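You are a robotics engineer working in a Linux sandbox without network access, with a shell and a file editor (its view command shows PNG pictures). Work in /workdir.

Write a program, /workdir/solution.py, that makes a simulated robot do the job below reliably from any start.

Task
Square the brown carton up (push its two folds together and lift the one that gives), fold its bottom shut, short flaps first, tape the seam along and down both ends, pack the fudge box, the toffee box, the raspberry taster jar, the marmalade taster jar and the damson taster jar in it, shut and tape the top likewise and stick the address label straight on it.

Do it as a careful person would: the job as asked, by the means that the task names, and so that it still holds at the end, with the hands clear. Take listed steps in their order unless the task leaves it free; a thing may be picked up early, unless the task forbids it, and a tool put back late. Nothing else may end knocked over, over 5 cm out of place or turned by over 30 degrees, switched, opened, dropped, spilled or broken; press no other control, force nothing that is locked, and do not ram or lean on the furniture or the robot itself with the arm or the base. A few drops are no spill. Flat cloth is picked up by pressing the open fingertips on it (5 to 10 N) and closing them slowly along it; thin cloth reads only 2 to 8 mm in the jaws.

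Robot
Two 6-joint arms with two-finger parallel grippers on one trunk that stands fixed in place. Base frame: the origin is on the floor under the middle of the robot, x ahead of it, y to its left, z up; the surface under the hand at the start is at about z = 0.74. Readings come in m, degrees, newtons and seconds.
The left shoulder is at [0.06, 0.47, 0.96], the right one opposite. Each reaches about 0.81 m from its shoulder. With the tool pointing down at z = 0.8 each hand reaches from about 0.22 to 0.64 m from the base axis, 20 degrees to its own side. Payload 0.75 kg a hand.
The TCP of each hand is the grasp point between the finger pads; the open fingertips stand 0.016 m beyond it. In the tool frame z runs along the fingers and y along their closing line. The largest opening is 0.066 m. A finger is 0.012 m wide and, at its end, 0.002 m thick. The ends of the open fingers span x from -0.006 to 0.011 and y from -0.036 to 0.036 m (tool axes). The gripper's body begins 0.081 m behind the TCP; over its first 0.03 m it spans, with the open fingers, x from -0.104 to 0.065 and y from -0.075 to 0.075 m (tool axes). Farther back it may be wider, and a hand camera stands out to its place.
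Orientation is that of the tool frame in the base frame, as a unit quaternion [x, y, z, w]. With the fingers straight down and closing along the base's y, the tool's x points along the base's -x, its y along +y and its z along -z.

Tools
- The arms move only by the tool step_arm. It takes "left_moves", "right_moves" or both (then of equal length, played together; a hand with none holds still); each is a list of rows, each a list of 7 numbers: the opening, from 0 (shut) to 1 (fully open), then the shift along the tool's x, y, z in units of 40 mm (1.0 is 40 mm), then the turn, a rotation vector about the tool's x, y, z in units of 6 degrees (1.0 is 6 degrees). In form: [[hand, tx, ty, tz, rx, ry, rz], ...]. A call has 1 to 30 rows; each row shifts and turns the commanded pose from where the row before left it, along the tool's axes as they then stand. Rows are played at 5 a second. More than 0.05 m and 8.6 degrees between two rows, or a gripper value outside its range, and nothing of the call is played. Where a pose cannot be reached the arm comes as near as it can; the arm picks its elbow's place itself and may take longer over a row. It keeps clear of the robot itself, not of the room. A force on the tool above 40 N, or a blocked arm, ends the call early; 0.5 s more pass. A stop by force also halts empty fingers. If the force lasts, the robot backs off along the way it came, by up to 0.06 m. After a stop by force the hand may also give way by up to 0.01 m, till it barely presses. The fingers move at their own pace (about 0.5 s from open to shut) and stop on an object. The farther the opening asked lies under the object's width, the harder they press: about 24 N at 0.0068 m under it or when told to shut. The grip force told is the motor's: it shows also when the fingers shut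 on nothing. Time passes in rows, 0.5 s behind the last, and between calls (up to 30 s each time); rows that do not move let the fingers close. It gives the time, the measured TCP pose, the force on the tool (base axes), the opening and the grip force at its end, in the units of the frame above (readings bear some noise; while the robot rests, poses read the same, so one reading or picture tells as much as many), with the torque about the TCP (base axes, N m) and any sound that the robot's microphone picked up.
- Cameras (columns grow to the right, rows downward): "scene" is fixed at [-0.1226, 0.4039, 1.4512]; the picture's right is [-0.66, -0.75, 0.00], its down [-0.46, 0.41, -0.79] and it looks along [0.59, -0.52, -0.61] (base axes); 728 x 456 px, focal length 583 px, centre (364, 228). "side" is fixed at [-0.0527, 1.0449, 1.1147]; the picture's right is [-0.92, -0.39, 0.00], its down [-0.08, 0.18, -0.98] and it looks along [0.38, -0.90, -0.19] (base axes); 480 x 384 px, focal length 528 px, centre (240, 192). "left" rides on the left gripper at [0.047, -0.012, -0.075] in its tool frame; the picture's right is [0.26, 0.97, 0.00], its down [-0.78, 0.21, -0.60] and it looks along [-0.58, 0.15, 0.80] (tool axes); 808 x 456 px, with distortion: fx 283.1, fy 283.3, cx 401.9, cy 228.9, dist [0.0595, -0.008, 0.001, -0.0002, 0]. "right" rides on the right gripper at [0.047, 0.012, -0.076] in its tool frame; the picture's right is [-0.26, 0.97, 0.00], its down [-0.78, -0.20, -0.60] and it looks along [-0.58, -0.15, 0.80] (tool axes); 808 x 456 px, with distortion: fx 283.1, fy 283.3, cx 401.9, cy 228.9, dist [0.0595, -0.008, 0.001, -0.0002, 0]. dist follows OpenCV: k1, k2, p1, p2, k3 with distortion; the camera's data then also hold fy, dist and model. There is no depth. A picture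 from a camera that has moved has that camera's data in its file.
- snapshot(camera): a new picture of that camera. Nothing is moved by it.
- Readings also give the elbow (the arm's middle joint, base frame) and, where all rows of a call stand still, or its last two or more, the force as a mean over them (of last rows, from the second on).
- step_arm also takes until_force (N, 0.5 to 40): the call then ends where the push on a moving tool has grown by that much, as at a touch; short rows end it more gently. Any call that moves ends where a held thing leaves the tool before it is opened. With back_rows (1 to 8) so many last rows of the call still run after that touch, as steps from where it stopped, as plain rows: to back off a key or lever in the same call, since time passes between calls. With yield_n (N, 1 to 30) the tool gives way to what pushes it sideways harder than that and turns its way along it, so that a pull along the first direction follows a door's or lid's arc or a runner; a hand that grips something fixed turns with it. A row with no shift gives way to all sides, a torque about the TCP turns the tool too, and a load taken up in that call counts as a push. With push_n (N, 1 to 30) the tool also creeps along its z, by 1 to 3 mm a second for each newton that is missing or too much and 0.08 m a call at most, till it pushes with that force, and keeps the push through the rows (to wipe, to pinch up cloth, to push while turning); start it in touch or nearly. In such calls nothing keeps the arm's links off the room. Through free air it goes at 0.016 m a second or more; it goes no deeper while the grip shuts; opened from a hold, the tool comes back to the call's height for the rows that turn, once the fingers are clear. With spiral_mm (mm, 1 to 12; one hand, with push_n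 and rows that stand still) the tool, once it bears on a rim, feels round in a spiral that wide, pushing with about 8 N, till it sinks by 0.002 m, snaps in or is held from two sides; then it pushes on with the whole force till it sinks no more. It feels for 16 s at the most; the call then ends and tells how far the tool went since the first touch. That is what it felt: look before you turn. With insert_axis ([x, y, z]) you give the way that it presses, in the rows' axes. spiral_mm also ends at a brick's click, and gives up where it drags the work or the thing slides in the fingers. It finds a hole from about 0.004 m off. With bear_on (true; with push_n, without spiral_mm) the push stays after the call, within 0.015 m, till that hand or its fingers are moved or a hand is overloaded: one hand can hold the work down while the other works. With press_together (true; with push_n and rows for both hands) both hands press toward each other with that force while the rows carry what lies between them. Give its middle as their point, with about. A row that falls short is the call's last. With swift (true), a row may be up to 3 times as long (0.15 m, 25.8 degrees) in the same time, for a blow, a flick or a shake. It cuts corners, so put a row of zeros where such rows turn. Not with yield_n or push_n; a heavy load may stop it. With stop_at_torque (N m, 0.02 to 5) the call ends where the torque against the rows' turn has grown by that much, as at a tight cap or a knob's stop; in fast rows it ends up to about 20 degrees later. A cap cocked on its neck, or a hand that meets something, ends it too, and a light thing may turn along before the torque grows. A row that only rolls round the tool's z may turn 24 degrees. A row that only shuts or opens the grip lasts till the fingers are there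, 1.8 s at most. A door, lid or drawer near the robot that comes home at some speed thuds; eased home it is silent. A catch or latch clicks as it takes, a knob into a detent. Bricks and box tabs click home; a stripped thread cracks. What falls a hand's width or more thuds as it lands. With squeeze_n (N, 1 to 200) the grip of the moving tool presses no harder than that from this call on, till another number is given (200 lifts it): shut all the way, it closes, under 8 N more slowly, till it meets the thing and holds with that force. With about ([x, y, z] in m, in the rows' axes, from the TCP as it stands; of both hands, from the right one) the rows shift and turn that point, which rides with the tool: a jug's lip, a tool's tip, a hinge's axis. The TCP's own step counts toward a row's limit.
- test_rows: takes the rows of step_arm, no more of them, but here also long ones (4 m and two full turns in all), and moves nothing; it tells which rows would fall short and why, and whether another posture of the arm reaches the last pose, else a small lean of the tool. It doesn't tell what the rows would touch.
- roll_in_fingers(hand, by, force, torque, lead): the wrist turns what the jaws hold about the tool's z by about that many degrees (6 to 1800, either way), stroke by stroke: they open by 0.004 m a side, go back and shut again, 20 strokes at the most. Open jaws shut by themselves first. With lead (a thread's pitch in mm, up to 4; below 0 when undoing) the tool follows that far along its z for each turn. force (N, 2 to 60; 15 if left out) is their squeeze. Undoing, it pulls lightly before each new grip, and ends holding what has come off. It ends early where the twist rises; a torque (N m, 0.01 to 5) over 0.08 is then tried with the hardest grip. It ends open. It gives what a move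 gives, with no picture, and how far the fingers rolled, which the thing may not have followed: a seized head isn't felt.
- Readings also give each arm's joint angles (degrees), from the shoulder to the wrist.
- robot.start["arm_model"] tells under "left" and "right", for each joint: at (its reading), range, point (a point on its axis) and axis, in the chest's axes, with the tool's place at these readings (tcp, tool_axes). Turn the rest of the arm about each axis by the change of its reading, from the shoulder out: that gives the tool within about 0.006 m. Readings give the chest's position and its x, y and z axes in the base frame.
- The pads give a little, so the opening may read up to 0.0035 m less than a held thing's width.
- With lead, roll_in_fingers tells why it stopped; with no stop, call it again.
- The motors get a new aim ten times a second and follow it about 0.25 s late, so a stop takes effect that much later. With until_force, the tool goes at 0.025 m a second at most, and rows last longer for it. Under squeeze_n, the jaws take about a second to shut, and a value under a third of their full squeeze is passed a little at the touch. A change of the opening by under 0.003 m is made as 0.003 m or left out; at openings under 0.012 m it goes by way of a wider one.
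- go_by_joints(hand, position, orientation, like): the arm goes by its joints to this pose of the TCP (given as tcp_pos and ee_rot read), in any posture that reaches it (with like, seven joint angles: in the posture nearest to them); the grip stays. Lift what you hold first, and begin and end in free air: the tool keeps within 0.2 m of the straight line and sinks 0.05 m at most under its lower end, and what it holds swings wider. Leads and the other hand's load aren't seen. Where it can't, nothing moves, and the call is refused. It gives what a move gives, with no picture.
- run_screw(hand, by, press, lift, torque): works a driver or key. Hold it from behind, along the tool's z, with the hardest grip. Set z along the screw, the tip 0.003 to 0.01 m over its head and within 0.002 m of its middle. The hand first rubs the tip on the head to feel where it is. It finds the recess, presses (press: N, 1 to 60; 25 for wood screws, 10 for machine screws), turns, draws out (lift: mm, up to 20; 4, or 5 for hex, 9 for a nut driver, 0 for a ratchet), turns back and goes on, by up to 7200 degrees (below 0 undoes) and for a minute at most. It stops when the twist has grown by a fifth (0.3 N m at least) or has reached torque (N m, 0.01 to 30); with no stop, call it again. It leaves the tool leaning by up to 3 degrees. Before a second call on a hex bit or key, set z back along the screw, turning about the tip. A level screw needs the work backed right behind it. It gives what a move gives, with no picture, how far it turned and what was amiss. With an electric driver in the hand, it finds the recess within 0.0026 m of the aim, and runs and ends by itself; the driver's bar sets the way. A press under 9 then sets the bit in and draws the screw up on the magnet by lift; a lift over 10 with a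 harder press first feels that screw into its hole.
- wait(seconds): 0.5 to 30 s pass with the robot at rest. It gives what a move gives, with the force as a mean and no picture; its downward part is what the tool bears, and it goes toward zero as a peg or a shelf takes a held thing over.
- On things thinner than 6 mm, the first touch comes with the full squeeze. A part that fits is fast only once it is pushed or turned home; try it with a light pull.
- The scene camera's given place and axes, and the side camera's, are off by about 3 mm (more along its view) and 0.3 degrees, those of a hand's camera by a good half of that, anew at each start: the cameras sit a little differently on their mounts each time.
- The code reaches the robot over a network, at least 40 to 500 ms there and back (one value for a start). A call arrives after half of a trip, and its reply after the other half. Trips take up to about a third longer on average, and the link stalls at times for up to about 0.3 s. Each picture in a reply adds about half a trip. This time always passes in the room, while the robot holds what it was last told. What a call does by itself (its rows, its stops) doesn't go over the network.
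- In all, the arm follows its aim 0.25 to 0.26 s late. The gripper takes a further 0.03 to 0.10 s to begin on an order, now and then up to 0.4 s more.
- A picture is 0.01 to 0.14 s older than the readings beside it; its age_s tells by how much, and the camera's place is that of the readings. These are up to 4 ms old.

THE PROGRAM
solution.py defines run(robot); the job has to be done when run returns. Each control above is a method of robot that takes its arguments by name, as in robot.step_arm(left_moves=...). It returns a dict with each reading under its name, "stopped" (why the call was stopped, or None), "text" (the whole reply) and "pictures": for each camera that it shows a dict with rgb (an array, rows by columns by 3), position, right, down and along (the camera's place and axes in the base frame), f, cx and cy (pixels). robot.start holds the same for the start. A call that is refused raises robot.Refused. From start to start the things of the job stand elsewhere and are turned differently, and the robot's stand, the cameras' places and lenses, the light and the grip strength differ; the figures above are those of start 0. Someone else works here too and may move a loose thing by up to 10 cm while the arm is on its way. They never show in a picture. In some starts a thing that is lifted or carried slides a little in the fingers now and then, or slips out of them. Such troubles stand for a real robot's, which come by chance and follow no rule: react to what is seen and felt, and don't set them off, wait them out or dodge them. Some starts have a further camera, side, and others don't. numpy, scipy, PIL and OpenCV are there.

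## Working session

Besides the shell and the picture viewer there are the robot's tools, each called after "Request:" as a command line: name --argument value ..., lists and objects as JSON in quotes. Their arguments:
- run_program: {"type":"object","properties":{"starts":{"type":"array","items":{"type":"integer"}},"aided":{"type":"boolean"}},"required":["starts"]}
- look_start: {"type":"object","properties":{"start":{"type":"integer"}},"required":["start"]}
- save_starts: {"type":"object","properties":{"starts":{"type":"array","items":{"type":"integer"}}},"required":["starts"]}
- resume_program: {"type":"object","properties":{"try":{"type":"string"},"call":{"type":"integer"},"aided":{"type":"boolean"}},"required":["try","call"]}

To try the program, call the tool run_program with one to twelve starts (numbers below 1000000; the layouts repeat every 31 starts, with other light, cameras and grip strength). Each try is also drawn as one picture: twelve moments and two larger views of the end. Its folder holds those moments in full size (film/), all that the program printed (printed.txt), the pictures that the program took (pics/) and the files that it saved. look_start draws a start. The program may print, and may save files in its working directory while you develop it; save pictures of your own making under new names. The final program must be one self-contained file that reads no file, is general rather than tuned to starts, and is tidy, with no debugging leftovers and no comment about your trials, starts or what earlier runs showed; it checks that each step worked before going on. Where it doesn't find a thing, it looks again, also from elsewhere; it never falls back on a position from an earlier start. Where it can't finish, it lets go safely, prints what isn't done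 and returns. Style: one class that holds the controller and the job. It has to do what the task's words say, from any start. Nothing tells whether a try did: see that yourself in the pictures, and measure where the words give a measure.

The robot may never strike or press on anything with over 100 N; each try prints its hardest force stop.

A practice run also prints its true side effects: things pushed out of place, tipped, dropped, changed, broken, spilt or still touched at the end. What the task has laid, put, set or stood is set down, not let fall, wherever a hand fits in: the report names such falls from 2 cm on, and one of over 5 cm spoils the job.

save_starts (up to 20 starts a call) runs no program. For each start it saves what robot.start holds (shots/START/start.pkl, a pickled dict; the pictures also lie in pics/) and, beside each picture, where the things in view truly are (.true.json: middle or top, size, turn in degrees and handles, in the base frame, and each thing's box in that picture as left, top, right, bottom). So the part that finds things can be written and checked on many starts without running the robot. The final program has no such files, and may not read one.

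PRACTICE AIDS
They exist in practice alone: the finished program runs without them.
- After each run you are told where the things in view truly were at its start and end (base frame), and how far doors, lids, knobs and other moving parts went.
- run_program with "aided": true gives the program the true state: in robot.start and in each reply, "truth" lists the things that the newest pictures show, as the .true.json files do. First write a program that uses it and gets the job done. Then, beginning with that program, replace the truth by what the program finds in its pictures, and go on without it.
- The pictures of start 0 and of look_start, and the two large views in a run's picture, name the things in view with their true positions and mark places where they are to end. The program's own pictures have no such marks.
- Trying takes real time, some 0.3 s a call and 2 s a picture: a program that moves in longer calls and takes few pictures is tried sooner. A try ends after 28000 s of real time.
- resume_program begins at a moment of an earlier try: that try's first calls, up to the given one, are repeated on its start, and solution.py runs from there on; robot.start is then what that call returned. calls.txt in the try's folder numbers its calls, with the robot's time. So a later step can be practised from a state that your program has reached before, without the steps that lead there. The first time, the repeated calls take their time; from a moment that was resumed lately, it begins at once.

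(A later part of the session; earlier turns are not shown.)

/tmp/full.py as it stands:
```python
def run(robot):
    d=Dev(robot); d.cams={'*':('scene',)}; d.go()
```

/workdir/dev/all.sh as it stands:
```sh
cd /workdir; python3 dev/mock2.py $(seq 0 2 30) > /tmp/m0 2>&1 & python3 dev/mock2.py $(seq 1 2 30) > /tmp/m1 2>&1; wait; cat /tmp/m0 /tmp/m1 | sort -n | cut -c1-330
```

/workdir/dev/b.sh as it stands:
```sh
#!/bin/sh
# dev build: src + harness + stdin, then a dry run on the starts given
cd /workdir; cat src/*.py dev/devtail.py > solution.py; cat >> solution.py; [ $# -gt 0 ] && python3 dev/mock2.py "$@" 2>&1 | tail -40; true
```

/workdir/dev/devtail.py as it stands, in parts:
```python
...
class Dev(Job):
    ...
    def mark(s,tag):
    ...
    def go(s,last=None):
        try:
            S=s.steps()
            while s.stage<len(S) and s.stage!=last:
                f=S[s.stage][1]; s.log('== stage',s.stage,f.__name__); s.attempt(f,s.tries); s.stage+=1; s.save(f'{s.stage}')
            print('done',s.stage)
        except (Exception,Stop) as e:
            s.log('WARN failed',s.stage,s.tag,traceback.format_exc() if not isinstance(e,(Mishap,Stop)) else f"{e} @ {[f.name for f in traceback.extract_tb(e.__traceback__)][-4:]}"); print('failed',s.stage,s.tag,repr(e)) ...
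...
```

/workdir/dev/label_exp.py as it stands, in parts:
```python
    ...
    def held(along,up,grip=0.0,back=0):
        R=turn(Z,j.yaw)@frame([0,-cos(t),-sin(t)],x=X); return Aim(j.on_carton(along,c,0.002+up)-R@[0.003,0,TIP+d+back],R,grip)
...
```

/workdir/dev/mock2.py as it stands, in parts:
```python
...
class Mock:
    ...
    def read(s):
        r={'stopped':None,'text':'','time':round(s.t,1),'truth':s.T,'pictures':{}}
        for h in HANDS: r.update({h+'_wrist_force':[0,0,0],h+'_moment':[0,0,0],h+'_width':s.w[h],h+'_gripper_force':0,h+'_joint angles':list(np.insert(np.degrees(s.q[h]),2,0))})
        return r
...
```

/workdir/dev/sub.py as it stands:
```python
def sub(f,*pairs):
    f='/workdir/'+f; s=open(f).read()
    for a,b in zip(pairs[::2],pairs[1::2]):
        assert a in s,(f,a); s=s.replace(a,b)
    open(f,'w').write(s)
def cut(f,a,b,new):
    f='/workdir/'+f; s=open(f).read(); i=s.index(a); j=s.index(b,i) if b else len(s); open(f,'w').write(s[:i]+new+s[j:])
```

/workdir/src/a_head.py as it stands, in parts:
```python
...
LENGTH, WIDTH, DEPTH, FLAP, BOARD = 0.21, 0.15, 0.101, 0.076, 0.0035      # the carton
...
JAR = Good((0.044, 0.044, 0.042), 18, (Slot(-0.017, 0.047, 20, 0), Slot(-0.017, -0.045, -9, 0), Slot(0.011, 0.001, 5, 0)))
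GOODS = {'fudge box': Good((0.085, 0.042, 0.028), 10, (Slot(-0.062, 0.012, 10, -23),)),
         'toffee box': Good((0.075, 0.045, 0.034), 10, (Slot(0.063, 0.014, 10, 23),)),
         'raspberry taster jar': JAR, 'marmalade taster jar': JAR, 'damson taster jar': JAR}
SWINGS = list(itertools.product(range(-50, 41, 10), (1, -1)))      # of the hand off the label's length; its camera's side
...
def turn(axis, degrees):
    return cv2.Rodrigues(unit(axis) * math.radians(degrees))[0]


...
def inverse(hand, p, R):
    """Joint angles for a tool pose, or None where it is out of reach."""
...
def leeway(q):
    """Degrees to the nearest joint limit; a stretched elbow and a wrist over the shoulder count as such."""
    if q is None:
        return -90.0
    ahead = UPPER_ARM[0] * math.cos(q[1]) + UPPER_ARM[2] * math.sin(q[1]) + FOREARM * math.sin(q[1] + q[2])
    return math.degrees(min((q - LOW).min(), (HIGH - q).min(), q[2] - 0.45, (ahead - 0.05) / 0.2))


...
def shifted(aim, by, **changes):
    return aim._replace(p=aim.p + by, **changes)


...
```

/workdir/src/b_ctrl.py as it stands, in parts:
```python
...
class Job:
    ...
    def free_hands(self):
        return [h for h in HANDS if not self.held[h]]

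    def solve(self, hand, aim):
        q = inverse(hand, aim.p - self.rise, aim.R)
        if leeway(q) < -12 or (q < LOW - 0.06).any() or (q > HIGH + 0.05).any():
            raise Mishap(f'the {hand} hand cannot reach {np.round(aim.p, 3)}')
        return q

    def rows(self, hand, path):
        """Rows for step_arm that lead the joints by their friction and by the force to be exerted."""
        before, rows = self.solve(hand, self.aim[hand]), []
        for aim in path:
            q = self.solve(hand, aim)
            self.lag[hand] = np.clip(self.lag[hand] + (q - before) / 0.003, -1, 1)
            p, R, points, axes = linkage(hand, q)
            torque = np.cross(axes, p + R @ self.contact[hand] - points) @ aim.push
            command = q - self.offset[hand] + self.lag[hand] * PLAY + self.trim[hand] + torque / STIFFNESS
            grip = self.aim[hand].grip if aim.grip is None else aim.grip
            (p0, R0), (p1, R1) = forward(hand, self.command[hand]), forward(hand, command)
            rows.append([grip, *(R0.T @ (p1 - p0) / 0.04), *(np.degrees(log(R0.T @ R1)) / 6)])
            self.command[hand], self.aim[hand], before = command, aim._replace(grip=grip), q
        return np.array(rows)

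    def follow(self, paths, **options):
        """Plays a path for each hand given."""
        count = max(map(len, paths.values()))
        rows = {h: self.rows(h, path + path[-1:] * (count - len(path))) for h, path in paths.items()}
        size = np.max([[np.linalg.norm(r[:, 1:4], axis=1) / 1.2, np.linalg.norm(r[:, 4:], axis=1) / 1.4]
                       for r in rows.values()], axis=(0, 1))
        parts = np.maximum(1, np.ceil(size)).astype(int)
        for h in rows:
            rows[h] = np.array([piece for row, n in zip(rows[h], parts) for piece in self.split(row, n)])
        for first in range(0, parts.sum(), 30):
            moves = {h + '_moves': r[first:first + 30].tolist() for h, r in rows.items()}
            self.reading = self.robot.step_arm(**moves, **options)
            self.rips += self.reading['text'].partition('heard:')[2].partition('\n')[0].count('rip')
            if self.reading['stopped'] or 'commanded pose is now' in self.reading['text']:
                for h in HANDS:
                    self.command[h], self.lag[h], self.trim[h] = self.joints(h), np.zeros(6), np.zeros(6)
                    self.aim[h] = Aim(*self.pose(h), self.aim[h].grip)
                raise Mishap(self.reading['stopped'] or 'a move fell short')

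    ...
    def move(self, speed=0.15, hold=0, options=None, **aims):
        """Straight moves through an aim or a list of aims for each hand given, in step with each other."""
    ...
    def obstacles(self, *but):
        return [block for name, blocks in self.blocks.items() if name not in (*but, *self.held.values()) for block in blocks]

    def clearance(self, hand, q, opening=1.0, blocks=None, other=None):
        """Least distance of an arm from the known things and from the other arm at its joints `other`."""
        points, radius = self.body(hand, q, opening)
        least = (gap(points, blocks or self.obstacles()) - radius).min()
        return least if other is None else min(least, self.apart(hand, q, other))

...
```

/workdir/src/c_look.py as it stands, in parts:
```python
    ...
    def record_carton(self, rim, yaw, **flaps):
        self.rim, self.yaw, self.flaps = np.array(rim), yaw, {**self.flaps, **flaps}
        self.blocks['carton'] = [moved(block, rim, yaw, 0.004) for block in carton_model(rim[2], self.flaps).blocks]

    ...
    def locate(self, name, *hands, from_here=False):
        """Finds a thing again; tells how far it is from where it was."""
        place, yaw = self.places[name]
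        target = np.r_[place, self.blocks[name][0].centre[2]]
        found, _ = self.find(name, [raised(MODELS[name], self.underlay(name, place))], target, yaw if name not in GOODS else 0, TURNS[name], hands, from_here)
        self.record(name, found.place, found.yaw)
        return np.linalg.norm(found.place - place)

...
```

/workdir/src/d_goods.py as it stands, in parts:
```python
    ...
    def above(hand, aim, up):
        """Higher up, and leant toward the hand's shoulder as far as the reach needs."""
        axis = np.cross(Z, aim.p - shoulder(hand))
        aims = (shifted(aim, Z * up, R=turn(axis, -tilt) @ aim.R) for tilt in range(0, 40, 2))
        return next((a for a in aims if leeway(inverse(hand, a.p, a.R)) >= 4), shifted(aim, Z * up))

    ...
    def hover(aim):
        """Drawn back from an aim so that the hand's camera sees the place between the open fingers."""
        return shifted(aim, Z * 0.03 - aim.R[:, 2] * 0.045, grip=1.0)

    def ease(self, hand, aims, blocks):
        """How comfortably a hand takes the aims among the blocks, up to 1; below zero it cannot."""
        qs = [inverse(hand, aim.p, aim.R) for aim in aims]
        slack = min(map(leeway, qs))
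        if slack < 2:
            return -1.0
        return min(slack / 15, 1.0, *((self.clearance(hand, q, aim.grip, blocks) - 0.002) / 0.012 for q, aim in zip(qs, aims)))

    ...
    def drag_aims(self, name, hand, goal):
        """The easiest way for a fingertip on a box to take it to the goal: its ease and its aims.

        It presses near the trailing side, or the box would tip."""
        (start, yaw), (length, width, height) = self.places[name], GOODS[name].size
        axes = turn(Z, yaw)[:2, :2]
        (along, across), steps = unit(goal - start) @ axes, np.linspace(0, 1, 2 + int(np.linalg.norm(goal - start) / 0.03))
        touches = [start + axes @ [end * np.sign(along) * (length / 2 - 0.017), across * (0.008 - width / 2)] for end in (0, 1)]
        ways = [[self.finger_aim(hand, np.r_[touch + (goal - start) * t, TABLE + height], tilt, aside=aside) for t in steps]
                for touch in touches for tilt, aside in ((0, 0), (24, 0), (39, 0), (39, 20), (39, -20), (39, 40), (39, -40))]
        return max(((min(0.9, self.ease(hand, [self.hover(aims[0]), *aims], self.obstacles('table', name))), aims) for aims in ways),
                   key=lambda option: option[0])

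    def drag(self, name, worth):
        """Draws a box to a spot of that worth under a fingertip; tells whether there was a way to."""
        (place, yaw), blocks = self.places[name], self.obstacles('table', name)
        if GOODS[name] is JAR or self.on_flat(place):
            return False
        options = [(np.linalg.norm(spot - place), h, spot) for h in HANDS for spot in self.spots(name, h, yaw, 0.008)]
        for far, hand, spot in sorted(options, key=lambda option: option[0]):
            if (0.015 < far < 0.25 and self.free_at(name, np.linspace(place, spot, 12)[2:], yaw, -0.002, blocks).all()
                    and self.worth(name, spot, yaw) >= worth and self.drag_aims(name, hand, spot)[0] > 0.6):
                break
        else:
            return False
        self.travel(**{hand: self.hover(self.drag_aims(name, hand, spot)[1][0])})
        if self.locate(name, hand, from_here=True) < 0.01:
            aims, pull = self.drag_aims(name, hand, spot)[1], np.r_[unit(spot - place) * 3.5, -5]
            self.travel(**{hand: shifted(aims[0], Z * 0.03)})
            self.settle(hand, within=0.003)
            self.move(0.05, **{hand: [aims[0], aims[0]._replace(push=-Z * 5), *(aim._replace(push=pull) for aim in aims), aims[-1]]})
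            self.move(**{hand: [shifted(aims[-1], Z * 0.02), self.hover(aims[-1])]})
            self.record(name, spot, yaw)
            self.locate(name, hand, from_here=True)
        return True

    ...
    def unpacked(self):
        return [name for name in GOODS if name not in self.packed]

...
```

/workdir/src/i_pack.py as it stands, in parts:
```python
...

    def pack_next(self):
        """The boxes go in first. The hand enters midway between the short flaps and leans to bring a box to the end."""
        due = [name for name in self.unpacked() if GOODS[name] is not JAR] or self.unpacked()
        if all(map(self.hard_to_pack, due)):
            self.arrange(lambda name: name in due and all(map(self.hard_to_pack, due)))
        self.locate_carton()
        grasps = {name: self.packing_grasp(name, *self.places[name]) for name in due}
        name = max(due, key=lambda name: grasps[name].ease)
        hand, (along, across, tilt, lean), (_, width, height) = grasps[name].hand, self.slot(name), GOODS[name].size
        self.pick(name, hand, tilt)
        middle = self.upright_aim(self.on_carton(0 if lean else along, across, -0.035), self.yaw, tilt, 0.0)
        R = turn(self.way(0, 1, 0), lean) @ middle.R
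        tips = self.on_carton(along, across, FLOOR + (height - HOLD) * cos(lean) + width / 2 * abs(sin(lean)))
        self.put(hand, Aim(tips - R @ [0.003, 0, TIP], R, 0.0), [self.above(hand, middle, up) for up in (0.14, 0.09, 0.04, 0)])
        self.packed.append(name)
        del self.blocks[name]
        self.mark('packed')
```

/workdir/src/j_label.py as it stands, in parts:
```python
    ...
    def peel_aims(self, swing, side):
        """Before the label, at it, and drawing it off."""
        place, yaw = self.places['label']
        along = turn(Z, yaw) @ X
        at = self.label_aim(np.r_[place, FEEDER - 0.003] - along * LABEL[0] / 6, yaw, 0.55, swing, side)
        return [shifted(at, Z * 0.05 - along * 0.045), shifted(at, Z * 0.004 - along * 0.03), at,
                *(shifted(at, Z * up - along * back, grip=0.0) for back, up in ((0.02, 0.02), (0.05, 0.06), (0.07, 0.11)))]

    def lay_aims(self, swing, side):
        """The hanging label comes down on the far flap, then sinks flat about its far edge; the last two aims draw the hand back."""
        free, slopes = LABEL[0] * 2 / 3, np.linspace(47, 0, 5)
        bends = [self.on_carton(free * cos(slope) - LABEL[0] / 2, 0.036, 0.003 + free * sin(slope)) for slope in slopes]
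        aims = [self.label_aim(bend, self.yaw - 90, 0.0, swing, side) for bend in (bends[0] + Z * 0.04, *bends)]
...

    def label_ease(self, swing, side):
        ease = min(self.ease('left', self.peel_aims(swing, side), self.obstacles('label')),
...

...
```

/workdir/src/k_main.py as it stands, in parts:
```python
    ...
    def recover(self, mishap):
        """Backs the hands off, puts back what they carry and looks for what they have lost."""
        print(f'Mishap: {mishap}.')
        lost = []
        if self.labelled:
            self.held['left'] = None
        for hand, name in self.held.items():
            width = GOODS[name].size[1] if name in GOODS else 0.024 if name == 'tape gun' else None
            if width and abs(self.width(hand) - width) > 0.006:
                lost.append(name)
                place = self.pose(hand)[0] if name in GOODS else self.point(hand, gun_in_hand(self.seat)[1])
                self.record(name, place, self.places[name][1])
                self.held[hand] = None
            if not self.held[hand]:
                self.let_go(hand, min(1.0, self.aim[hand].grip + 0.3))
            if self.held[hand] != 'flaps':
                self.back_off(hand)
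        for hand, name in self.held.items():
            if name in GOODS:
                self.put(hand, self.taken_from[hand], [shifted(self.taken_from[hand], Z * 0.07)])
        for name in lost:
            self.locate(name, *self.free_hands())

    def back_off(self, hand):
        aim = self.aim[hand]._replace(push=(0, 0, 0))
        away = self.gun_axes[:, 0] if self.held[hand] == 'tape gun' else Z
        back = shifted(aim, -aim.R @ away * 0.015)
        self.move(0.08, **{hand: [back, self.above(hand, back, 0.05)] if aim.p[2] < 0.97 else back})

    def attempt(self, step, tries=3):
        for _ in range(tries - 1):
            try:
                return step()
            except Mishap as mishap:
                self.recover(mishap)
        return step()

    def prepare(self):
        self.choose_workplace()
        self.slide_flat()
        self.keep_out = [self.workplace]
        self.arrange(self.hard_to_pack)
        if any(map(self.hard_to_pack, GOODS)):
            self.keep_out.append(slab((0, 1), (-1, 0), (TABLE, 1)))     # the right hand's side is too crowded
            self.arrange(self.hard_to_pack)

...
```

```bash
cd /workdir; export OMP_NUM_THREADS=1 OPENBLAS_NUM_THREADS=1; cat > /tmp/e3.py <<'E'
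exec(open('dev/sub.py').read())
sub('src/d_goods.py',"def ease(self, hand, aims, blocks):","def ease(self, hand, aims, blocks, margin=0.002):","blocks) - 0.002) / 0.012","blocks) - margin) / 0.012",
"min(0.9, self.ease(hand, [self.hover(aims[0]), *aims], self.obstacles('table', name)))","min(0.6, self.ease(hand, [self.hover(aims[0]), *aims], self.obstacles('table', name), 0.01))",
"[0] > 0.6):","[0] > 0):",
"((0, 0), (24, 0), (39, 0), (39, 20), (39, -20), (39, 40), (39, -40))","((0, 0), (24, 0), (39, 0), (39, 20), (39, -20))")
E
python3 /tmp/e3.py; sh dev/b.sh < /tmp/full.py; time sh dev/all.sh | sed 's/DBG label \[0. 0.\] 0.0//'
```

```text
0 done 11 950 s swing 0 1 0.75  carries 3
1 done 11 994 s dragged fud 2 [62,-7] [55,-14] swing 0 1 0.75  carries 5
2 done 11 964 s swing -50 -1 0.2  carries 4
3 done 11 988 s dragged fud 2 [63,-8] [55,-16] swing 20 1 0.67  carries 5
4 done 11 949 s swing 0 1 0.75  carries 3
5 done 11 963 s swing 0 1 0.67  carries 4
6 done 11 996 s DBG nudged 0.03 swing 10 1 0.71  carries 5
7 done 11 970 s swing 0 1 0.62  carries 4
8 done 11 974 s dragged fud 4 [68,-13] [59,-20] dragged tof 4 [67,-25] [61,-32] swing 20 1 0.67  carries 3
9 done 11 1014 s swing 0 1 0.75  carries 5
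10 done 11 987 s dragged fud 2 [61,-12] [55,-12] swing 0 1 0.75  carries 4
11 done 11 1040 s DBG nudged 0.03 swing -40 -1 0.49  carries 6
12 done 11 1002 s dragged tof 4 [63,-12] [57,-18] dragged fud 3 [60,8] [59,6] swing 0 1 0.75  carries 4
13 done 11 1018 s dragged fud 3 [61,7] [57,8] swing 0 1 0.75  carries 5 1/set/l/fudge -1
14 done 11 982 s dragged fud 4 [69,-17] [59,-20] dragged tof 4 [59,-28] [59,-30] swing 0 1 0.53  carries 4
15 done 11 981 s dragged fud 3 [54,12] [53,14] swing 0 1 0.75  carries 4
16 done 11 1013 s swing 0 1 0.75  carries 5
17 done 11 1004 s swing 0 1 0.75  carries 5
18 done 11 970 s dragged fud 4 [63,-7] [57,-16] swing -30 -1 0.51  carries 3
19 done 11 1060 s dragged fud 1 [62,-6] [61,-8] dragged fud 2 [61,-8] [57,-10] swing 0 1 0.75  carries 7 1/set/r/fudge -1
20 done 11 971 s dragged fud 4 [64,9] [55,16] swing 0 1 0.75  carries 3
21 done 11 1010 s dragged fud 3 [62,-6] [57,2] swing 0 1 0.75  carries 5
22 done 11 946 s swing 0 1 0.75  carries 3
23 done 11 935 s dragged fud 4 [62,-7] [57,-20] swing 0 1 0.61  carries 2
24 done 11 1000 s dragged tof 4 [62,-21] [57,-20] dragged fud 1 [60,4] [55,0] dragged fud 2 [55,0] [55,-8] swing 0 1 0.75  carries 4
25 done 11 1019 s dragged fud 4 [65,-12] [57,-20] swing -40 -1 0.49  carries 6
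26 done 11 967 s swing 0 1 0.75  carries 4
27 done 11 989 s DBG nudged 0.03 swing -50 -1 0.03  carries 4
28 done 11 1005 s dragged fud 3 [62,-5] [55,0] swing 0 1 0.75  carries 5
29 done 11 982 s swing 0 1 0.71  carries 5
30 done 11 984 s dragged fud 2 [59,-6] [55,-12] swing 0 1 0.75  carries 4
real	2m44.531s
user	5m26.261s
sys	0m0.295s
```

```bash
cd /workdir; export OMP_NUM_THREADS=1 OPENBLAS_NUM_THREADS=1; sh dev/b.sh -v 2 27 11 <<'E' | grep -v -E "stage|carried" | cut -c1-260
def run(robot):
    s=Dev(robot); s.go(9); rim=s.rim; print(s.places['label'])
    for way in (0,0.03,0.05,0.07):
        s.record_carton(rim-s.way(0,way,0),s.yaw)
        for sw in sorted(SWINGS,key=lambda w:-s.label_ease(*w))[:2]:
            o=[]
            for aims,B in((s.peel_aims(*sw),s.obstacles('label')),(s.lay_aims(*sw),s.obstacles('carton'))):
                qs=[inverse('left',a.p,a.R) for a in aims]
                o+=[[round(leeway(q)) for q in qs],[q is not None and round(s.clearance('left',q,a.grip,B)*1000) for q,a in zip(qs,aims)]]
            print(way,sw,round(s.label_ease(*sw),2),*[str(x).replace(' ','') for x in o])
E
```

```text
done 9
(array([ 0.622, -0.056]), 13.0)
0 (-50, -1) -0.17 [6,8,4,6,6,4] [3,3,17,19,5,45] [33,28,28,28,26,25,30,34] [159,120,108,95,80,64,74,92]
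0 (-40, -1) -0.61 [12,7,3,8,12,14] [-1,-3,4,5,5,47] [24,25,26,27,28,29,33,34] [168,128,116,103,88,72,84,105]
0.03 (-50, -1) 0.03 [6,8,4,6,6,4] [33,23,30,37,30,56] [32,28,28,27,26,24,30,34] [160,120,108,95,80,64,74,92]
0.03 (-40, -1) 0.01 [12,7,3,8,12,14] [18,11,32,28,18,56] [20,22,23,24,25,26,31,32] [159,128,116,103,88,72,84,105]
0.05 (-50, -1) 0.03 [6,8,4,6,6,4] [53,34,30,50,50,65] [31,27,27,27,26,24,30,34] [158,120,108,95,80,64,74,92]
0.05 (-40, -1) 0.01 [12,7,3,8,12,14] [37,30,38,43,36,62] [18,20,21,22,23,24,29,30] [149,127,115,103,88,72,84,93]
0.07 (-50, -1) 0.03 [6,8,4,6,6,4] [72,34,30,50,69,77] [29,27,27,26,25,23,29,34] [148,120,108,95,80,64,74,92]
0.07 (-40, -1) 0.01 [12,7,3,8,12,14] [56,42,38,58,55,71] [16,18,19,20,21,23,27,28] [140,115,103,92,85,72,77,81]

27 0.07 (-40, -1) 0.01 [12,7,3,8,12,14] [56,42,38,58,55,71] [16 900 s carries 4
done 9
(array([0.56 , 0.002]), 11.0)
0 (-40, -1) -0.36 [18,20,17,18,17,16] [0,5,11,15,9,49] [24,25,26,27,28,29,33,34] [133,97,94,91,86,72,84,105]
0 (-30, -1) -0.71 [23,19,17,21,23,25] [2,-5,1,-2,7,51] [10,12,14,15,17,19,23,23] [154,121,119,110,96,80,93,100]
0.03 (-40, -1) 0.49 [18,20,17,18,17,16] [28,19,38,34,27,60] [20,22,23,24,25,26,31,32] [135,100,97,94,88,72,84,105]
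0.03 (-30, -1) 0.29 [23,19,17,21,23,25] [15,9,26,26,17,59] [7,9,11,13,15,16,21,20] [150,124,114,103,94,80,79,83]
0.05 (-40, -1) 0.49 [18,20,17,18,17,16] [47,38,38,51,46,67] [18,20,21,22,23,24,29,30] [140,107,104,101,88,72,84,93]
0.05 (-30, -1) 0.14 [23,19,17,21,23,25] [32,26,45,40,33,65] [5,7,9,11,13,15,19,19] [141,116,103,91,82,76,67,72]
0.07 (-40, -1) 0.49 [18,20,17,18,17,16] [67,42,38,58,65,78] [16,18,19,20,21,23,27,28] [140,115,103,92,85,72,77,81]
0.07 (-10, 1) 0.44 [16,10,8,12,17,23] [16,13,22,21,21,66] [7,6,8,9,10,11,15,15] [114,79,65,51,38,25,24,49]

11 0.07 (-10, 1) 0.44 [16,10,8,12,17,23] [16,13,22,21,21,66] [7 950 s carries 6
```

```bash
cd /workdir; grep -h -E "touched|pushed|half|stopped|check:" runs/075_start9/log.txt runs/075_start5/log.txt runs/074_start14/log.txt | cut -c1-210; echo; grep -h -E "touched|pushed" runs/075_start{8,1,15,20,24,25}/log.txt | cut -c1-130
```

```text
200 266s touched l[379,207,740] b[-3,0,-3] r[371,-184,746] b[-3,-1,-5] | w=2 w=2 c[366,87,742] y-91 t0 
201 266s    ! stopped in row 5 (right hand): the force on the tool passed its limit at 61 N (the readings are from after the stop); the commanded pose is now the measured one
201 268s WARN recover touched stopped in row 5 (right hand): the force on the tool passed its limit at 61 N (the readings are from after the stop); the commanded pose is now the measured one
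224 299s touched l[367,205,740] b[0,0,-3] r[379,-188,746] b[-1,1,-4] | w=2 c[364,84,742] y-88 t0 
226 302s pushed l[371,190,742] b[-3,1,-2] r[383,-172,749] b[-6,-1,-3] | w=3 c[364,83,742] y-88 t0 
229 306s half l[370,189,743] b[-3,2,-2] r[377,-115,862] b[-2,-5,-7] | w=54 c[364,81,743] y-88 t0 
417 624s   check: the tape gun has slipped in the fingers [-1,-7,5]w0 [5,-6,3]w22
170 228s touched l[375,113,741] b[-3,0,-4] r[383,-279,746] b[-2,0,-4] | w=2 c[368,-7,742] y-88 t0 
172 231s pushed l[375,96,745] b[-2,3,-3] r[383,-258,753] b[-2,-7,-7] | w=2 c[368,-10,745] y-87 t2 
175 236s half l[363,82,748] b[10,17,-7] r[370,-195,859] b[9,-17,-3] | w=2 c[355,-31,742] y-83 t0 
177 240s WARN recover half the carton did not open
208 279s touched l[373,116,741] b[-2,0,-4] r[380,-276,745] b[-2,-1,-4] | w=2 c[366,-4,742] y-88 t0 
210 282s pushed l[375,102,743] b[-4,0,-2] r[384,-261,751] b[-7,-2,-6] | w=4 c[365,-5,742] y-88 t0 
213 286s half l[373,100,744] b[-2,2,-3] r[376,-202,863] b[-1,-7,-7] | w=55 c[366,-7,743] y-88 t1 
212 285s touched l[371,116,740] b[-1,1,-3] r[375,-274,744] b[-3,-1,-3] | lt=-1 w=2 c[370,-3,742] y-89 t0 
214 288s pushed l[373,101,744] b[-1,3,-4] r[378,-255,751] b[-6,-6,-7] | lt=-1 w=2 c[371,-5,743] y-88 t1 
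217 293s half l[358,87,747] b[14,17,-7] r[364,-192,859] b[8,-15,-5] | lt=-1 w=2 c[358,-25,742] y-82 t0 
219 297s WARN recover half the carton did not open
250 337s touched l[358,117,740] b[0,0,-3] r[368,-273,745] b[-3,-1,-3] | lt=-1 w=2 c[359,-3,742] y-88 t0 
252 340s pushed l[358,102,744] b[1,2,-3] r[372,-256,751] b[-7,-4,-7] | lt=-1 w=4 c[361,-3,743] y-87 t0 
255 345s half l[356,100,745] b[2,4,-4] r[366,-199,862] b[-2,-8,-8] | lt=-1 w=55 w=55 c[361,-6,743] y-87 t1 
489 736s   check: the tape does not hold the flaps [1,0,3]w66 [0,1,-3]w66
530 797s   check: the flaps do not stand upright [2,0,3]w66 [-1,-2,-2]w66
570 854s   check: the flaps do not stand upright [2,0,3]w66 [0,-2,-2]w66

178 248s touched l[383,118,742] b[-2,1,-5] r[383,-272,747] b[-3,-2,-6] | w=2 c[374,-1,742] y-88 t0 
180 251s pushed l[386,104,744] b[-5,1,-2] r[385,-256,753] b[-5,-4,-6] | w=5 c[375,0,743] y-90 t1 
303 466s touched l[380,133,742] b[-2,-1,-4] r[381,-259,747] b[-3,-2,-6] | w=2 c[373,12,742] y-89 t0 
305 470s pushed l[384,121,744] b[-6,-4,-1] r[386,-244,751] b[-8,-2,-4] | w=3 c[374,14,742] y-89 t0 
184 233s touched l[379,119,740] b[-4,-1,-3] r[380,-273,745] b[-3,-1,-4] | w=2 c[374,-2,742] y-89 t0 
186 236s pushed l[381,103,744] b[-5,1,-4] r[385,-257,750] b[-8,-3,-5] | w=4 c[374,-2,743] y-89 t0 
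179 305s touched l[361,202,740] b[-3,0,-3] r[372,-188,746] b[-3,-2,-4] | w=2 c[360,82,742] y-88 t0 
181 309s pushed l[366,187,744] b[-6,1,-4] r[373,-172,750] b[-5,-4,-4] | w=3 c[362,83,743] y-88 t1 
256 332s touched l[366,116,740] b[-2,0,-3] r[382,-278,746] b[-3,1,-5] | w=2 w=2 c[368,-5,742] y-88 t0 
258 336s pushed l[368,100,745] b[-3,2,-4] r[384,-258,753] b[-6,-5,-6] | w=4 c[370,-3,743] y-87 t0 
196 317s touched l[376,113,741] b[-3,1,-4] r[371,-280,745] b[-2,2,-4] | w=2 c[370,-6,742] y-90 t0 
198 321s pushed l[377,98,742] b[-4,2,-1] r[377,-264,751] b[-7,-1,-5] | w=4 c[372,-8,743] y-89 t1 
```

```bash
cd /workdir; export OMP_NUM_THREADS=1 OPENBLAS_NUM_THREADS=1; cat > /tmp/e4.py <<'E'
exec(open('dev/sub.py').read())
sub('src/b_ctrl.py','''    def rows(self, hand, path):
        """Rows for step_arm that lead the joints by their friction and by the force to be exerted."""
        before, rows = self.solve(hand, self.aim[hand]), []
        for aim in path:
            q = self.solve(hand, aim)
''','''    def rows(self, hand, path, postures):
        """Rows for step_arm that lead the joints by their friction and by the force to be exerted."""
        rows = []
        for aim, before, q in zip(path, postures, postures[1:]):
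''',"self.command[hand], self.aim[hand], before = command, aim._replace(grip=grip), q","self.command[hand], self.aim[hand] = command, aim._replace(grip=grip)",
"""        rows = {h: self.rows(h, path + path[-1:] * (count - len(path))) for h, path in paths.items()}
""","""        paths = {h: path + path[-1:] * (count - len(path)) for h, path in paths.items()}
        postures = {h: [self.solve(h, aim) for aim in (self.aim[h], *path)] for h, path in paths.items()}
        rows = {h: self.rows(h, path, postures[h]) for h, path in paths.items()}
""")
cut('src/k_main.py',"    def back_off(self, hand):","    def prepare(self):",'''    def back_off(self, hand):
        aim = self.aim[hand]._replace(push=(0, 0, 0))
        away = self.gun_axes[:, 0] if self.held[hand] == 'tape gun' else Z
        back = shifted(aim, -aim.R @ away * 0.015)
        way = [back, self.above(hand, back, 0.05)][:1 + (aim.p[2] < 0.97)]
        self.move(0.08, **{hand: [aim, *itertools.takewhile(lambda a: leeway(inverse(hand, a.p, a.R)) > -2, way)]})

    def attempt(self, step, tries=3):
        last = None
        for _ in range(tries):
            try:
                if last:
                    self.recover(last)
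                return step()
            except Mishap as mishap:
                last = mishap
        raise last

''')
sub('src/k_main.py',"""        for name in lost:
            self.locate(name, *self.free_hands())
""","""        for name in lost:
            self.locate(name, *self.free_hands())
            if name in GOODS and self.in_carton(self.places[name][0]):
                self.count_packed(name)
""")
sub('src/d_goods.py',"""        self.packed.append(name)
        del self.blocks[name]
        self.mark('packed')
""","""        self.count_packed(name)
        self.mark('packed')

    def in_carton(self, place):
        return self.rim is not None and (np.abs((place - self.rim[:2]) @ turn(Z, self.yaw)[:2, :2]) < [WIDTH / 2, LENGTH / 2]).all()

    def count_packed(self, name):
        self.packed.append(name)
        del self.blocks[name]
""") if 'def pack_next' in open('src/d_goods.py').read() else sub('src/i_pack.py',"""        self.packed.append(name)
        del self.blocks[name]
        self.mark('packed')
""","""        self.count_packed(name)
        self.mark('packed')

    def in_carton(self, place):
        return self.rim is not None and (np.abs((place - self.rim[:2]) @ turn(Z, self.yaw)[:2, :2]) < [WIDTH / 2, LENGTH / 2]).all()

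    def count_packed(self, name):
        self.packed.append(name)
        del self.blocks[name]
""")
sub('src/i_pack.py',"""        due = [name for name in self.unpacked() if GOODS[name] is not JAR] or self.unpacked()
""","""        due = [name for name in self.unpacked() if GOODS[name] is not JAR] or self.unpacked()
        if not due:
            return
""")
E
python3 /tmp/e4.py; sh dev/b.sh 3 24 < /tmp/full.py; sed -n '/def pack_next/,$p' src/i_pack.py | head -8; tar czf bak/src_076.tgz src dev/*.py
```

```text
3 done 11 988 s dragged fud 2 [63,-8] [55,-16] swing 20 1 0.67 DBG label [0. 0.] 0.0 carries 5
24 done 11 1000 s dragged tof 4 [62,-21] [57,-20] dragged fud 1 [60,4] [55,0] dragged fud 2 [55,0] [55,-8] swing 0 1 0.75 DBG label [0. 0.] 0.0 carries 4
    def pack_next(self):
        """The boxes go in first. The hand enters midway between the short flaps and leans to bring a box to the end."""
        due = [name for name in self.unpacked() if GOODS[name] is not JAR] or self.unpacked()
        if not due:
            return
        if all(map(self.hard_to_pack, due)):
            self.arrange(lambda name: name in due and all(map(self.hard_to_pack, due)))
        self.locate_carton()
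```

Request:
run_program --starts '[33,58,59,34,68,42,44,50,43,86]' --aided true

```text
start 33: the program ran to its end; ended at 1539 s after 952 calls; force stops 0; side effects: none; picture: runs/076_start33/film.png
truly, at the start (base frame, m): brown carton middle [0.398, -0.192, 0.742], turned -98.0 degrees; fudge box middle [0.617, -0.263, 0.754], turned 44.0 degrees; brown carton inside top [0.354, -0.185, 0.818], turned -98.0 degrees; toffee box middle [0.593, -0.37, 0.757], turned -54.0 degrees; raspberry taster jar middle [0.479, -0.002, 0.761], turned -43.0 degrees; marmalade taster jar middle [0.286, 0.096, 0.761], turned 138.0 degrees; damson taster jar middle [0.589, 0.068, 0.761], turned 134.0 degrees; address label middle [0.602, -0.049, 0.815], turned -91.0 degrees; brown carton back wall middle [0.376, -0.34, 0.751], turned to 178.0 degrees (shut 90.0, open 0.0); brown carton right wall middle [0.372, -0.37, 0.744], turned to 2.0 degrees (shut 90.0, open 0.0); brown carton back bottom flap middle [0.288, -0.327, 0.751], turned to 0.0 degrees (shut 90.0, open 0.0); brown carton back top flap middle [0.464, -0.353, 0.751], turned to 0.0 degrees (shut 90.0, open 0.0); brown carton right bottom flap middle [0.288, -0.358, 0.744], turned to -0.0 degrees (shut 90.0, open 0.0); brown carton right top flap middle [0.456, -0.382, 0.744], turned to -0.0 degrees (shut 90.0, open 0.0); brown carton left bottom flap middle [0.318, -0.15, 0.748], turned to 0.0 degrees (shut 90.0, open 0.0); brown carton left wall middle [0.402, -0.162, 0.748], turned to 2.0 degrees (shut 90.0, open 0.0)
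truly, at the end (base frame, m): brown carton middle [0.419, -0.034, 0.792], turned -40.0 degrees; fudge box middle [0.431, -0.128, 0.761], turned 53.0 degrees; brown carton inside top [0.369, -0.093, 0.748], turned -40.0 degrees; toffee box middle [0.328, -0.04, 0.764], turned 50.0 degrees; raspberry taster jar middle [0.351, -0.139, 0.766], turned 52.0 degrees; marmalade taster jar middle [0.363, -0.087, 0.766], turned -96.0 degrees; damson taster jar middle [0.41, -0.065, 0.766], turned -116.0 degrees; address label middle [0.393, -0.068, 0.845], turned -129.0 degrees; brown carton right top flap middle [0.423, -0.14, 0.839], turned to 90.0 degrees (shut 90.0, open 0.0); brown carton back top flap middle [0.349, -0.126, 0.843], turned to 90.2 degrees (shut 90.0, open 0.0); red tape gun middle [0.414, -0.557, 0.769], turned 10.0 degrees; brown carton back wall middle [0.325, -0.155, 0.792], turned to 92.4 degrees (shut 90.0, open 0.0); brown carton right wall middle [0.454, -0.163, 0.792], turned to 87.6 degrees (shut 90.0, open 0.0); brown carton front top flap middle [0.394, -0.063, 0.843], turned to 90.3 degrees (shut 90.0, open 0.0); teal t-shirt middle [0.609, 0.261, 0.775], its own corners (two of the hem, then the upper outer ends) [[0.633, 0.201, 0.741], [0.586, 0.252, 0.741], [0.62, 0.367, 0.741], [0.648, 0.286, 0.741]], the middle of its top edge [0.63, 0.277, 0.817], 17% lying open; brown carton left top flap middle [0.32, -0.049, 0.839], turned to 90.0 degrees (shut 90.0, open 0.0)
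truly, parts that move: brown carton back wall turns from 90 (shut) to 0 (open) degrees: 178 at the start, 45 to 178 on the way, 92.4 at the end; brown carton right wall turns from 90 (shut) to 0 (open) degrees: 2 at the start, 2 to 135 on the way, 87.6 at the end; brown carton back bottom flap turns from 90 (shut) to 0 (open) degrees: 0 at the start, -1 to 90.3 on the way, 90 at the end; brown carton back top flap turns from 90 (shut) to 0 (open) degrees: 0 at the start, -93.8 to 90.4 on the way, 90.2 at the end; brown carton right bottom flap turns from 90 (shut) to 0 (open) degrees: -0 at the start, -0 to 138.5 on the way, 89.7 at the end; brown carton right top flap turns from 90 (shut) to 0 (open) degrees: -0 at the start, -0 to 135.9 on the way, 90 at the end; brown carton left bottom flap turns from 90 (shut) to 0 (open) degrees: 0 at the start, 0 to 138.5 on the way, 89.7 at the end; brown carton left wall turns from 90 (shut) to 0 (open) degrees: 2 at the start, 2 to 135 on the way, 87.6 at the end
Mishap: the marmalade taster jar is nowhere to be seen.
Mishap: the flat carton does not come to its place.
done 11

start 58: the program ran to its end; ended at 215 s after 130 calls; force stops 0; side effects: none; picture: runs/076_start58/film.png
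truly, at the start (base frame, m): brown carton middle [0.326, -0.117, 0.742], turned -106.0 degrees; fudge box middle [0.552, -0.199, 0.754], turned -88.0 degrees; brown carton inside top [0.283, -0.105, 0.818], turned -106.0 degrees; toffee box middle [0.593, -0.299, 0.757], turned 91.0 degrees; raspberry taster jar middle [0.342, 0.103, 0.761], turned -155.0 degrees; marmalade taster jar middle [0.504, -0.027, 0.761], turned 48.0 degrees; damson taster jar middle [0.421, 0.128, 0.761], turned -72.0 degrees; address label middle [0.622, -0.056, 0.815], turned -77.0 degrees; brown carton left bottom flap middle [0.252, -0.065, 0.748], turned to 0.0 degrees (shut 90.0, open 0.0); brown carton left wall middle [0.334, -0.088, 0.748], turned to 2.0 degrees (shut 90.0, open 0.0); brown carton back top flap middle [0.37, -0.285, 0.751], turned to 0.0 degrees (shut 90.0, open 0.0); brown carton right top flap middle [0.358, -0.313, 0.744], turned to -0.0 degrees (shut 90.0, open 0.0); brown carton front bottom flap middle [0.24, -0.093, 0.742], turned to 0.0 degrees (shut 90.0, open 0.0); brown carton left top flap middle [0.416, -0.111, 0.748], turned to 0.0 degrees (shut 90.0, open 0.0); red tape gun middle [0.408, -0.552, 0.769], turned 13.0 degrees; teal t-shirt middle [0.559, 0.261, 0.775], its own corners (two of the hem, then the upper outer ends) [[0.584, 0.201, 0.741], [0.536, 0.251, 0.741], [0.57, 0.367, 0.741], [0.598, 0.285, 0.741]], the middle of its top edge [0.581, 0.277, 0.817], 17% lying open
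truly, at the end (base frame, m): brown carton middle [0.326, -0.117, 0.742], turned -106.0 degrees; fudge box middle [0.552, -0.199, 0.754], turned -88.0 degrees; brown carton inside top [0.283, -0.105, 0.818], turned -106.0 degrees; toffee box middle [0.593, -0.299, 0.757], turned 91.0 degrees; raspberry taster jar middle [0.342, 0.103, 0.761], turned -155.0 degrees; marmalade taster jar middle [0.504, -0.027, 0.761], turned 48.0 degrees; damson taster jar middle [0.421, 0.128, 0.761], turned -72.0 degrees; address label middle [0.622, -0.056, 0.815], turned -77.0 degrees; red tape gun middle [0.408, -0.552, 0.769], turned 13.0 degrees; brown carton right top flap middle [0.358, -0.313, 0.744], turned to -0.0 degrees (shut 90.0, open 0.0); brown carton back top flap middle [0.37, -0.285, 0.751], turned to 0.0 degrees (shut 90.0, open 0.0); brown carton right wall middle [0.276, -0.29, 0.744], turned to 2.0 degrees (shut 90.0, open 0.0); brown carton back wall middle [0.285, -0.261, 0.751], turned to 178.0 degrees (shut 90.0, open 0.0)
truly, parts that move: brown carton left bottom flap turns from 90 (shut) to 0 (open) degrees: 0 at the start, 0 to 0 on the way, 0 at the end; brown carton left wall turns from 90 (shut) to 0 (open) degrees: 2 at the start, 2 to 2 on the way, 2 at the end; brown carton back top flap turns from 90 (shut) to 0 (open) degrees: 0 at the start, 0 to 0 on the way, 0 at the end; brown carton right top flap turns from 90 (shut) to 0 (open) degrees: -0 at the start, -0 to -0 on the way, -0 at the end; brown carton front bottom flap turns from 90 (shut) to 0 (open) degrees: 0 at the start, 0 to 0 on the way, 0 at the end; brown carton left top flap turns from 90 (shut) to 0 (open) degrees: 0 at the start, 0 to 0 on the way, 0 at the end; brown carton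 front top flap turns from 90 (shut) to 0 (open) degrees: 0 at the start, 0 to 0 on the way, 0 at the end; brown carton back wall turns from 90 (shut) to 0 (open) degrees: 178 at the start, 178 to 178 on the way, 178 at the end
Mishap: the label is nowhere to be seen.
Mishap: the label is nowhere to be seen.
failed 0  Mishap('the label is nowhere to be seen')

start 59: the program ran to its end; ended at 1597 s after 952 calls; force stops 0; side effects: none; picture: runs/076_start59/film.png
truly, at the start (base frame, m): brown carton middle [0.412, -0.082, 0.742], turned -115.0 degrees; fudge box middle [0.621, -0.054, 0.754], turned 128.0 degrees; brown carton inside top [0.372, -0.063, 0.818], turned -115.0 degrees; toffee box middle [0.648, -0.277, 0.757], turned -130.0 degrees; raspberry taster jar middle [0.519, 0.196, 0.761], turned -118.0 degrees; marmalade taster jar middle [0.389, 0.224, 0.761], turned -61.0 degrees; damson taster jar middle [0.428, 0.133, 0.761], turned 66.0 degrees; address label middle [0.662, 0.102, 0.815], turned -93.0 degrees; brown carton back bottom flap middle [0.268, -0.18, 0.751], turned to 0.0 degrees (shut 90.0, open 0.0); brown carton back wall middle [0.348, -0.218, 0.751], turned to 178.0 degrees (shut 90.0, open 0.0); brown carton front bottom flap middle [0.332, -0.044, 0.742], turned to 0.0 degrees (shut 90.0, open 0.0); brown carton left bottom flap middle [0.348, -0.019, 0.748], turned to 0.0 degrees (shut 90.0, open 0.0); brown carton left wall middle [0.425, -0.055, 0.748], turned to 2.0 degrees (shut 90.0, open 0.0); brown carton right bottom flap middle [0.259, -0.209, 0.744], turned to -0.0 degrees (shut 90.0, open 0.0); brown carton right wall middle [0.335, -0.245, 0.744], turned to 2.0 degrees (shut 90.0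, open 0.0); brown carton back top flap middle [0.429, -0.255, 0.751], turned to 0.0 degrees (shut 90.0, open 0.0)
truly, at the end (base frame, m): brown carton middle [0.408, -0.024, 0.792], turned -40.0 degrees; fudge box middle [0.42, -0.12, 0.761], turned -129.0 degrees; brown carton inside top [0.359, -0.083, 0.748], turned -40.0 degrees; toffee box middle [0.32, -0.027, 0.764], turned -128.0 degrees; raspberry taster jar middle [0.402, -0.056, 0.766], turned -173.0 degrees; marmalade taster jar middle [0.355, -0.074, 0.766], turned 17.0 degrees; damson taster jar middle [0.344, -0.127, 0.766], turned 176.0 degrees; address label middle [0.386, -0.056, 0.845], turned -130.0 degrees; red tape gun middle [0.431, -0.442, 0.769], turned 12.0 degrees; brown carton right top flap middle [0.413, -0.13, 0.839], turned to 90.0 degrees (shut 90.0, open 0.0); brown carton back top flap middle [0.339, -0.116, 0.843], turned to 90.1 degrees (shut 90.0, open 0.0); brown carton right wall middle [0.443, -0.153, 0.792], turned to 87.6 degrees (shut 90.0, open 0.0); brown carton back wall middle [0.314, -0.146, 0.792], turned to 92.4 degrees (shut 90.0, open 0.0); teal t-shirt middle [0.609, 0.361, 0.775], its own corners (two of the hem, then the upper outer ends) [[0.634, 0.301, 0.741], [0.586, 0.351, 0.741], [0.62, 0.467, 0.741], [0.648, 0.385, 0.741]], the middle of its top edge [0.631, 0.377, 0.817], 17% lying open; brown carton front top flap middle [0.384, -0.053, 0.843], turned to 90.3 degrees (shut 90.0, open 0.0); brown carton left top flap middle [0.309, -0.04, 0.839], turned to 90.0 degrees (shut 90.0, open 0.0)
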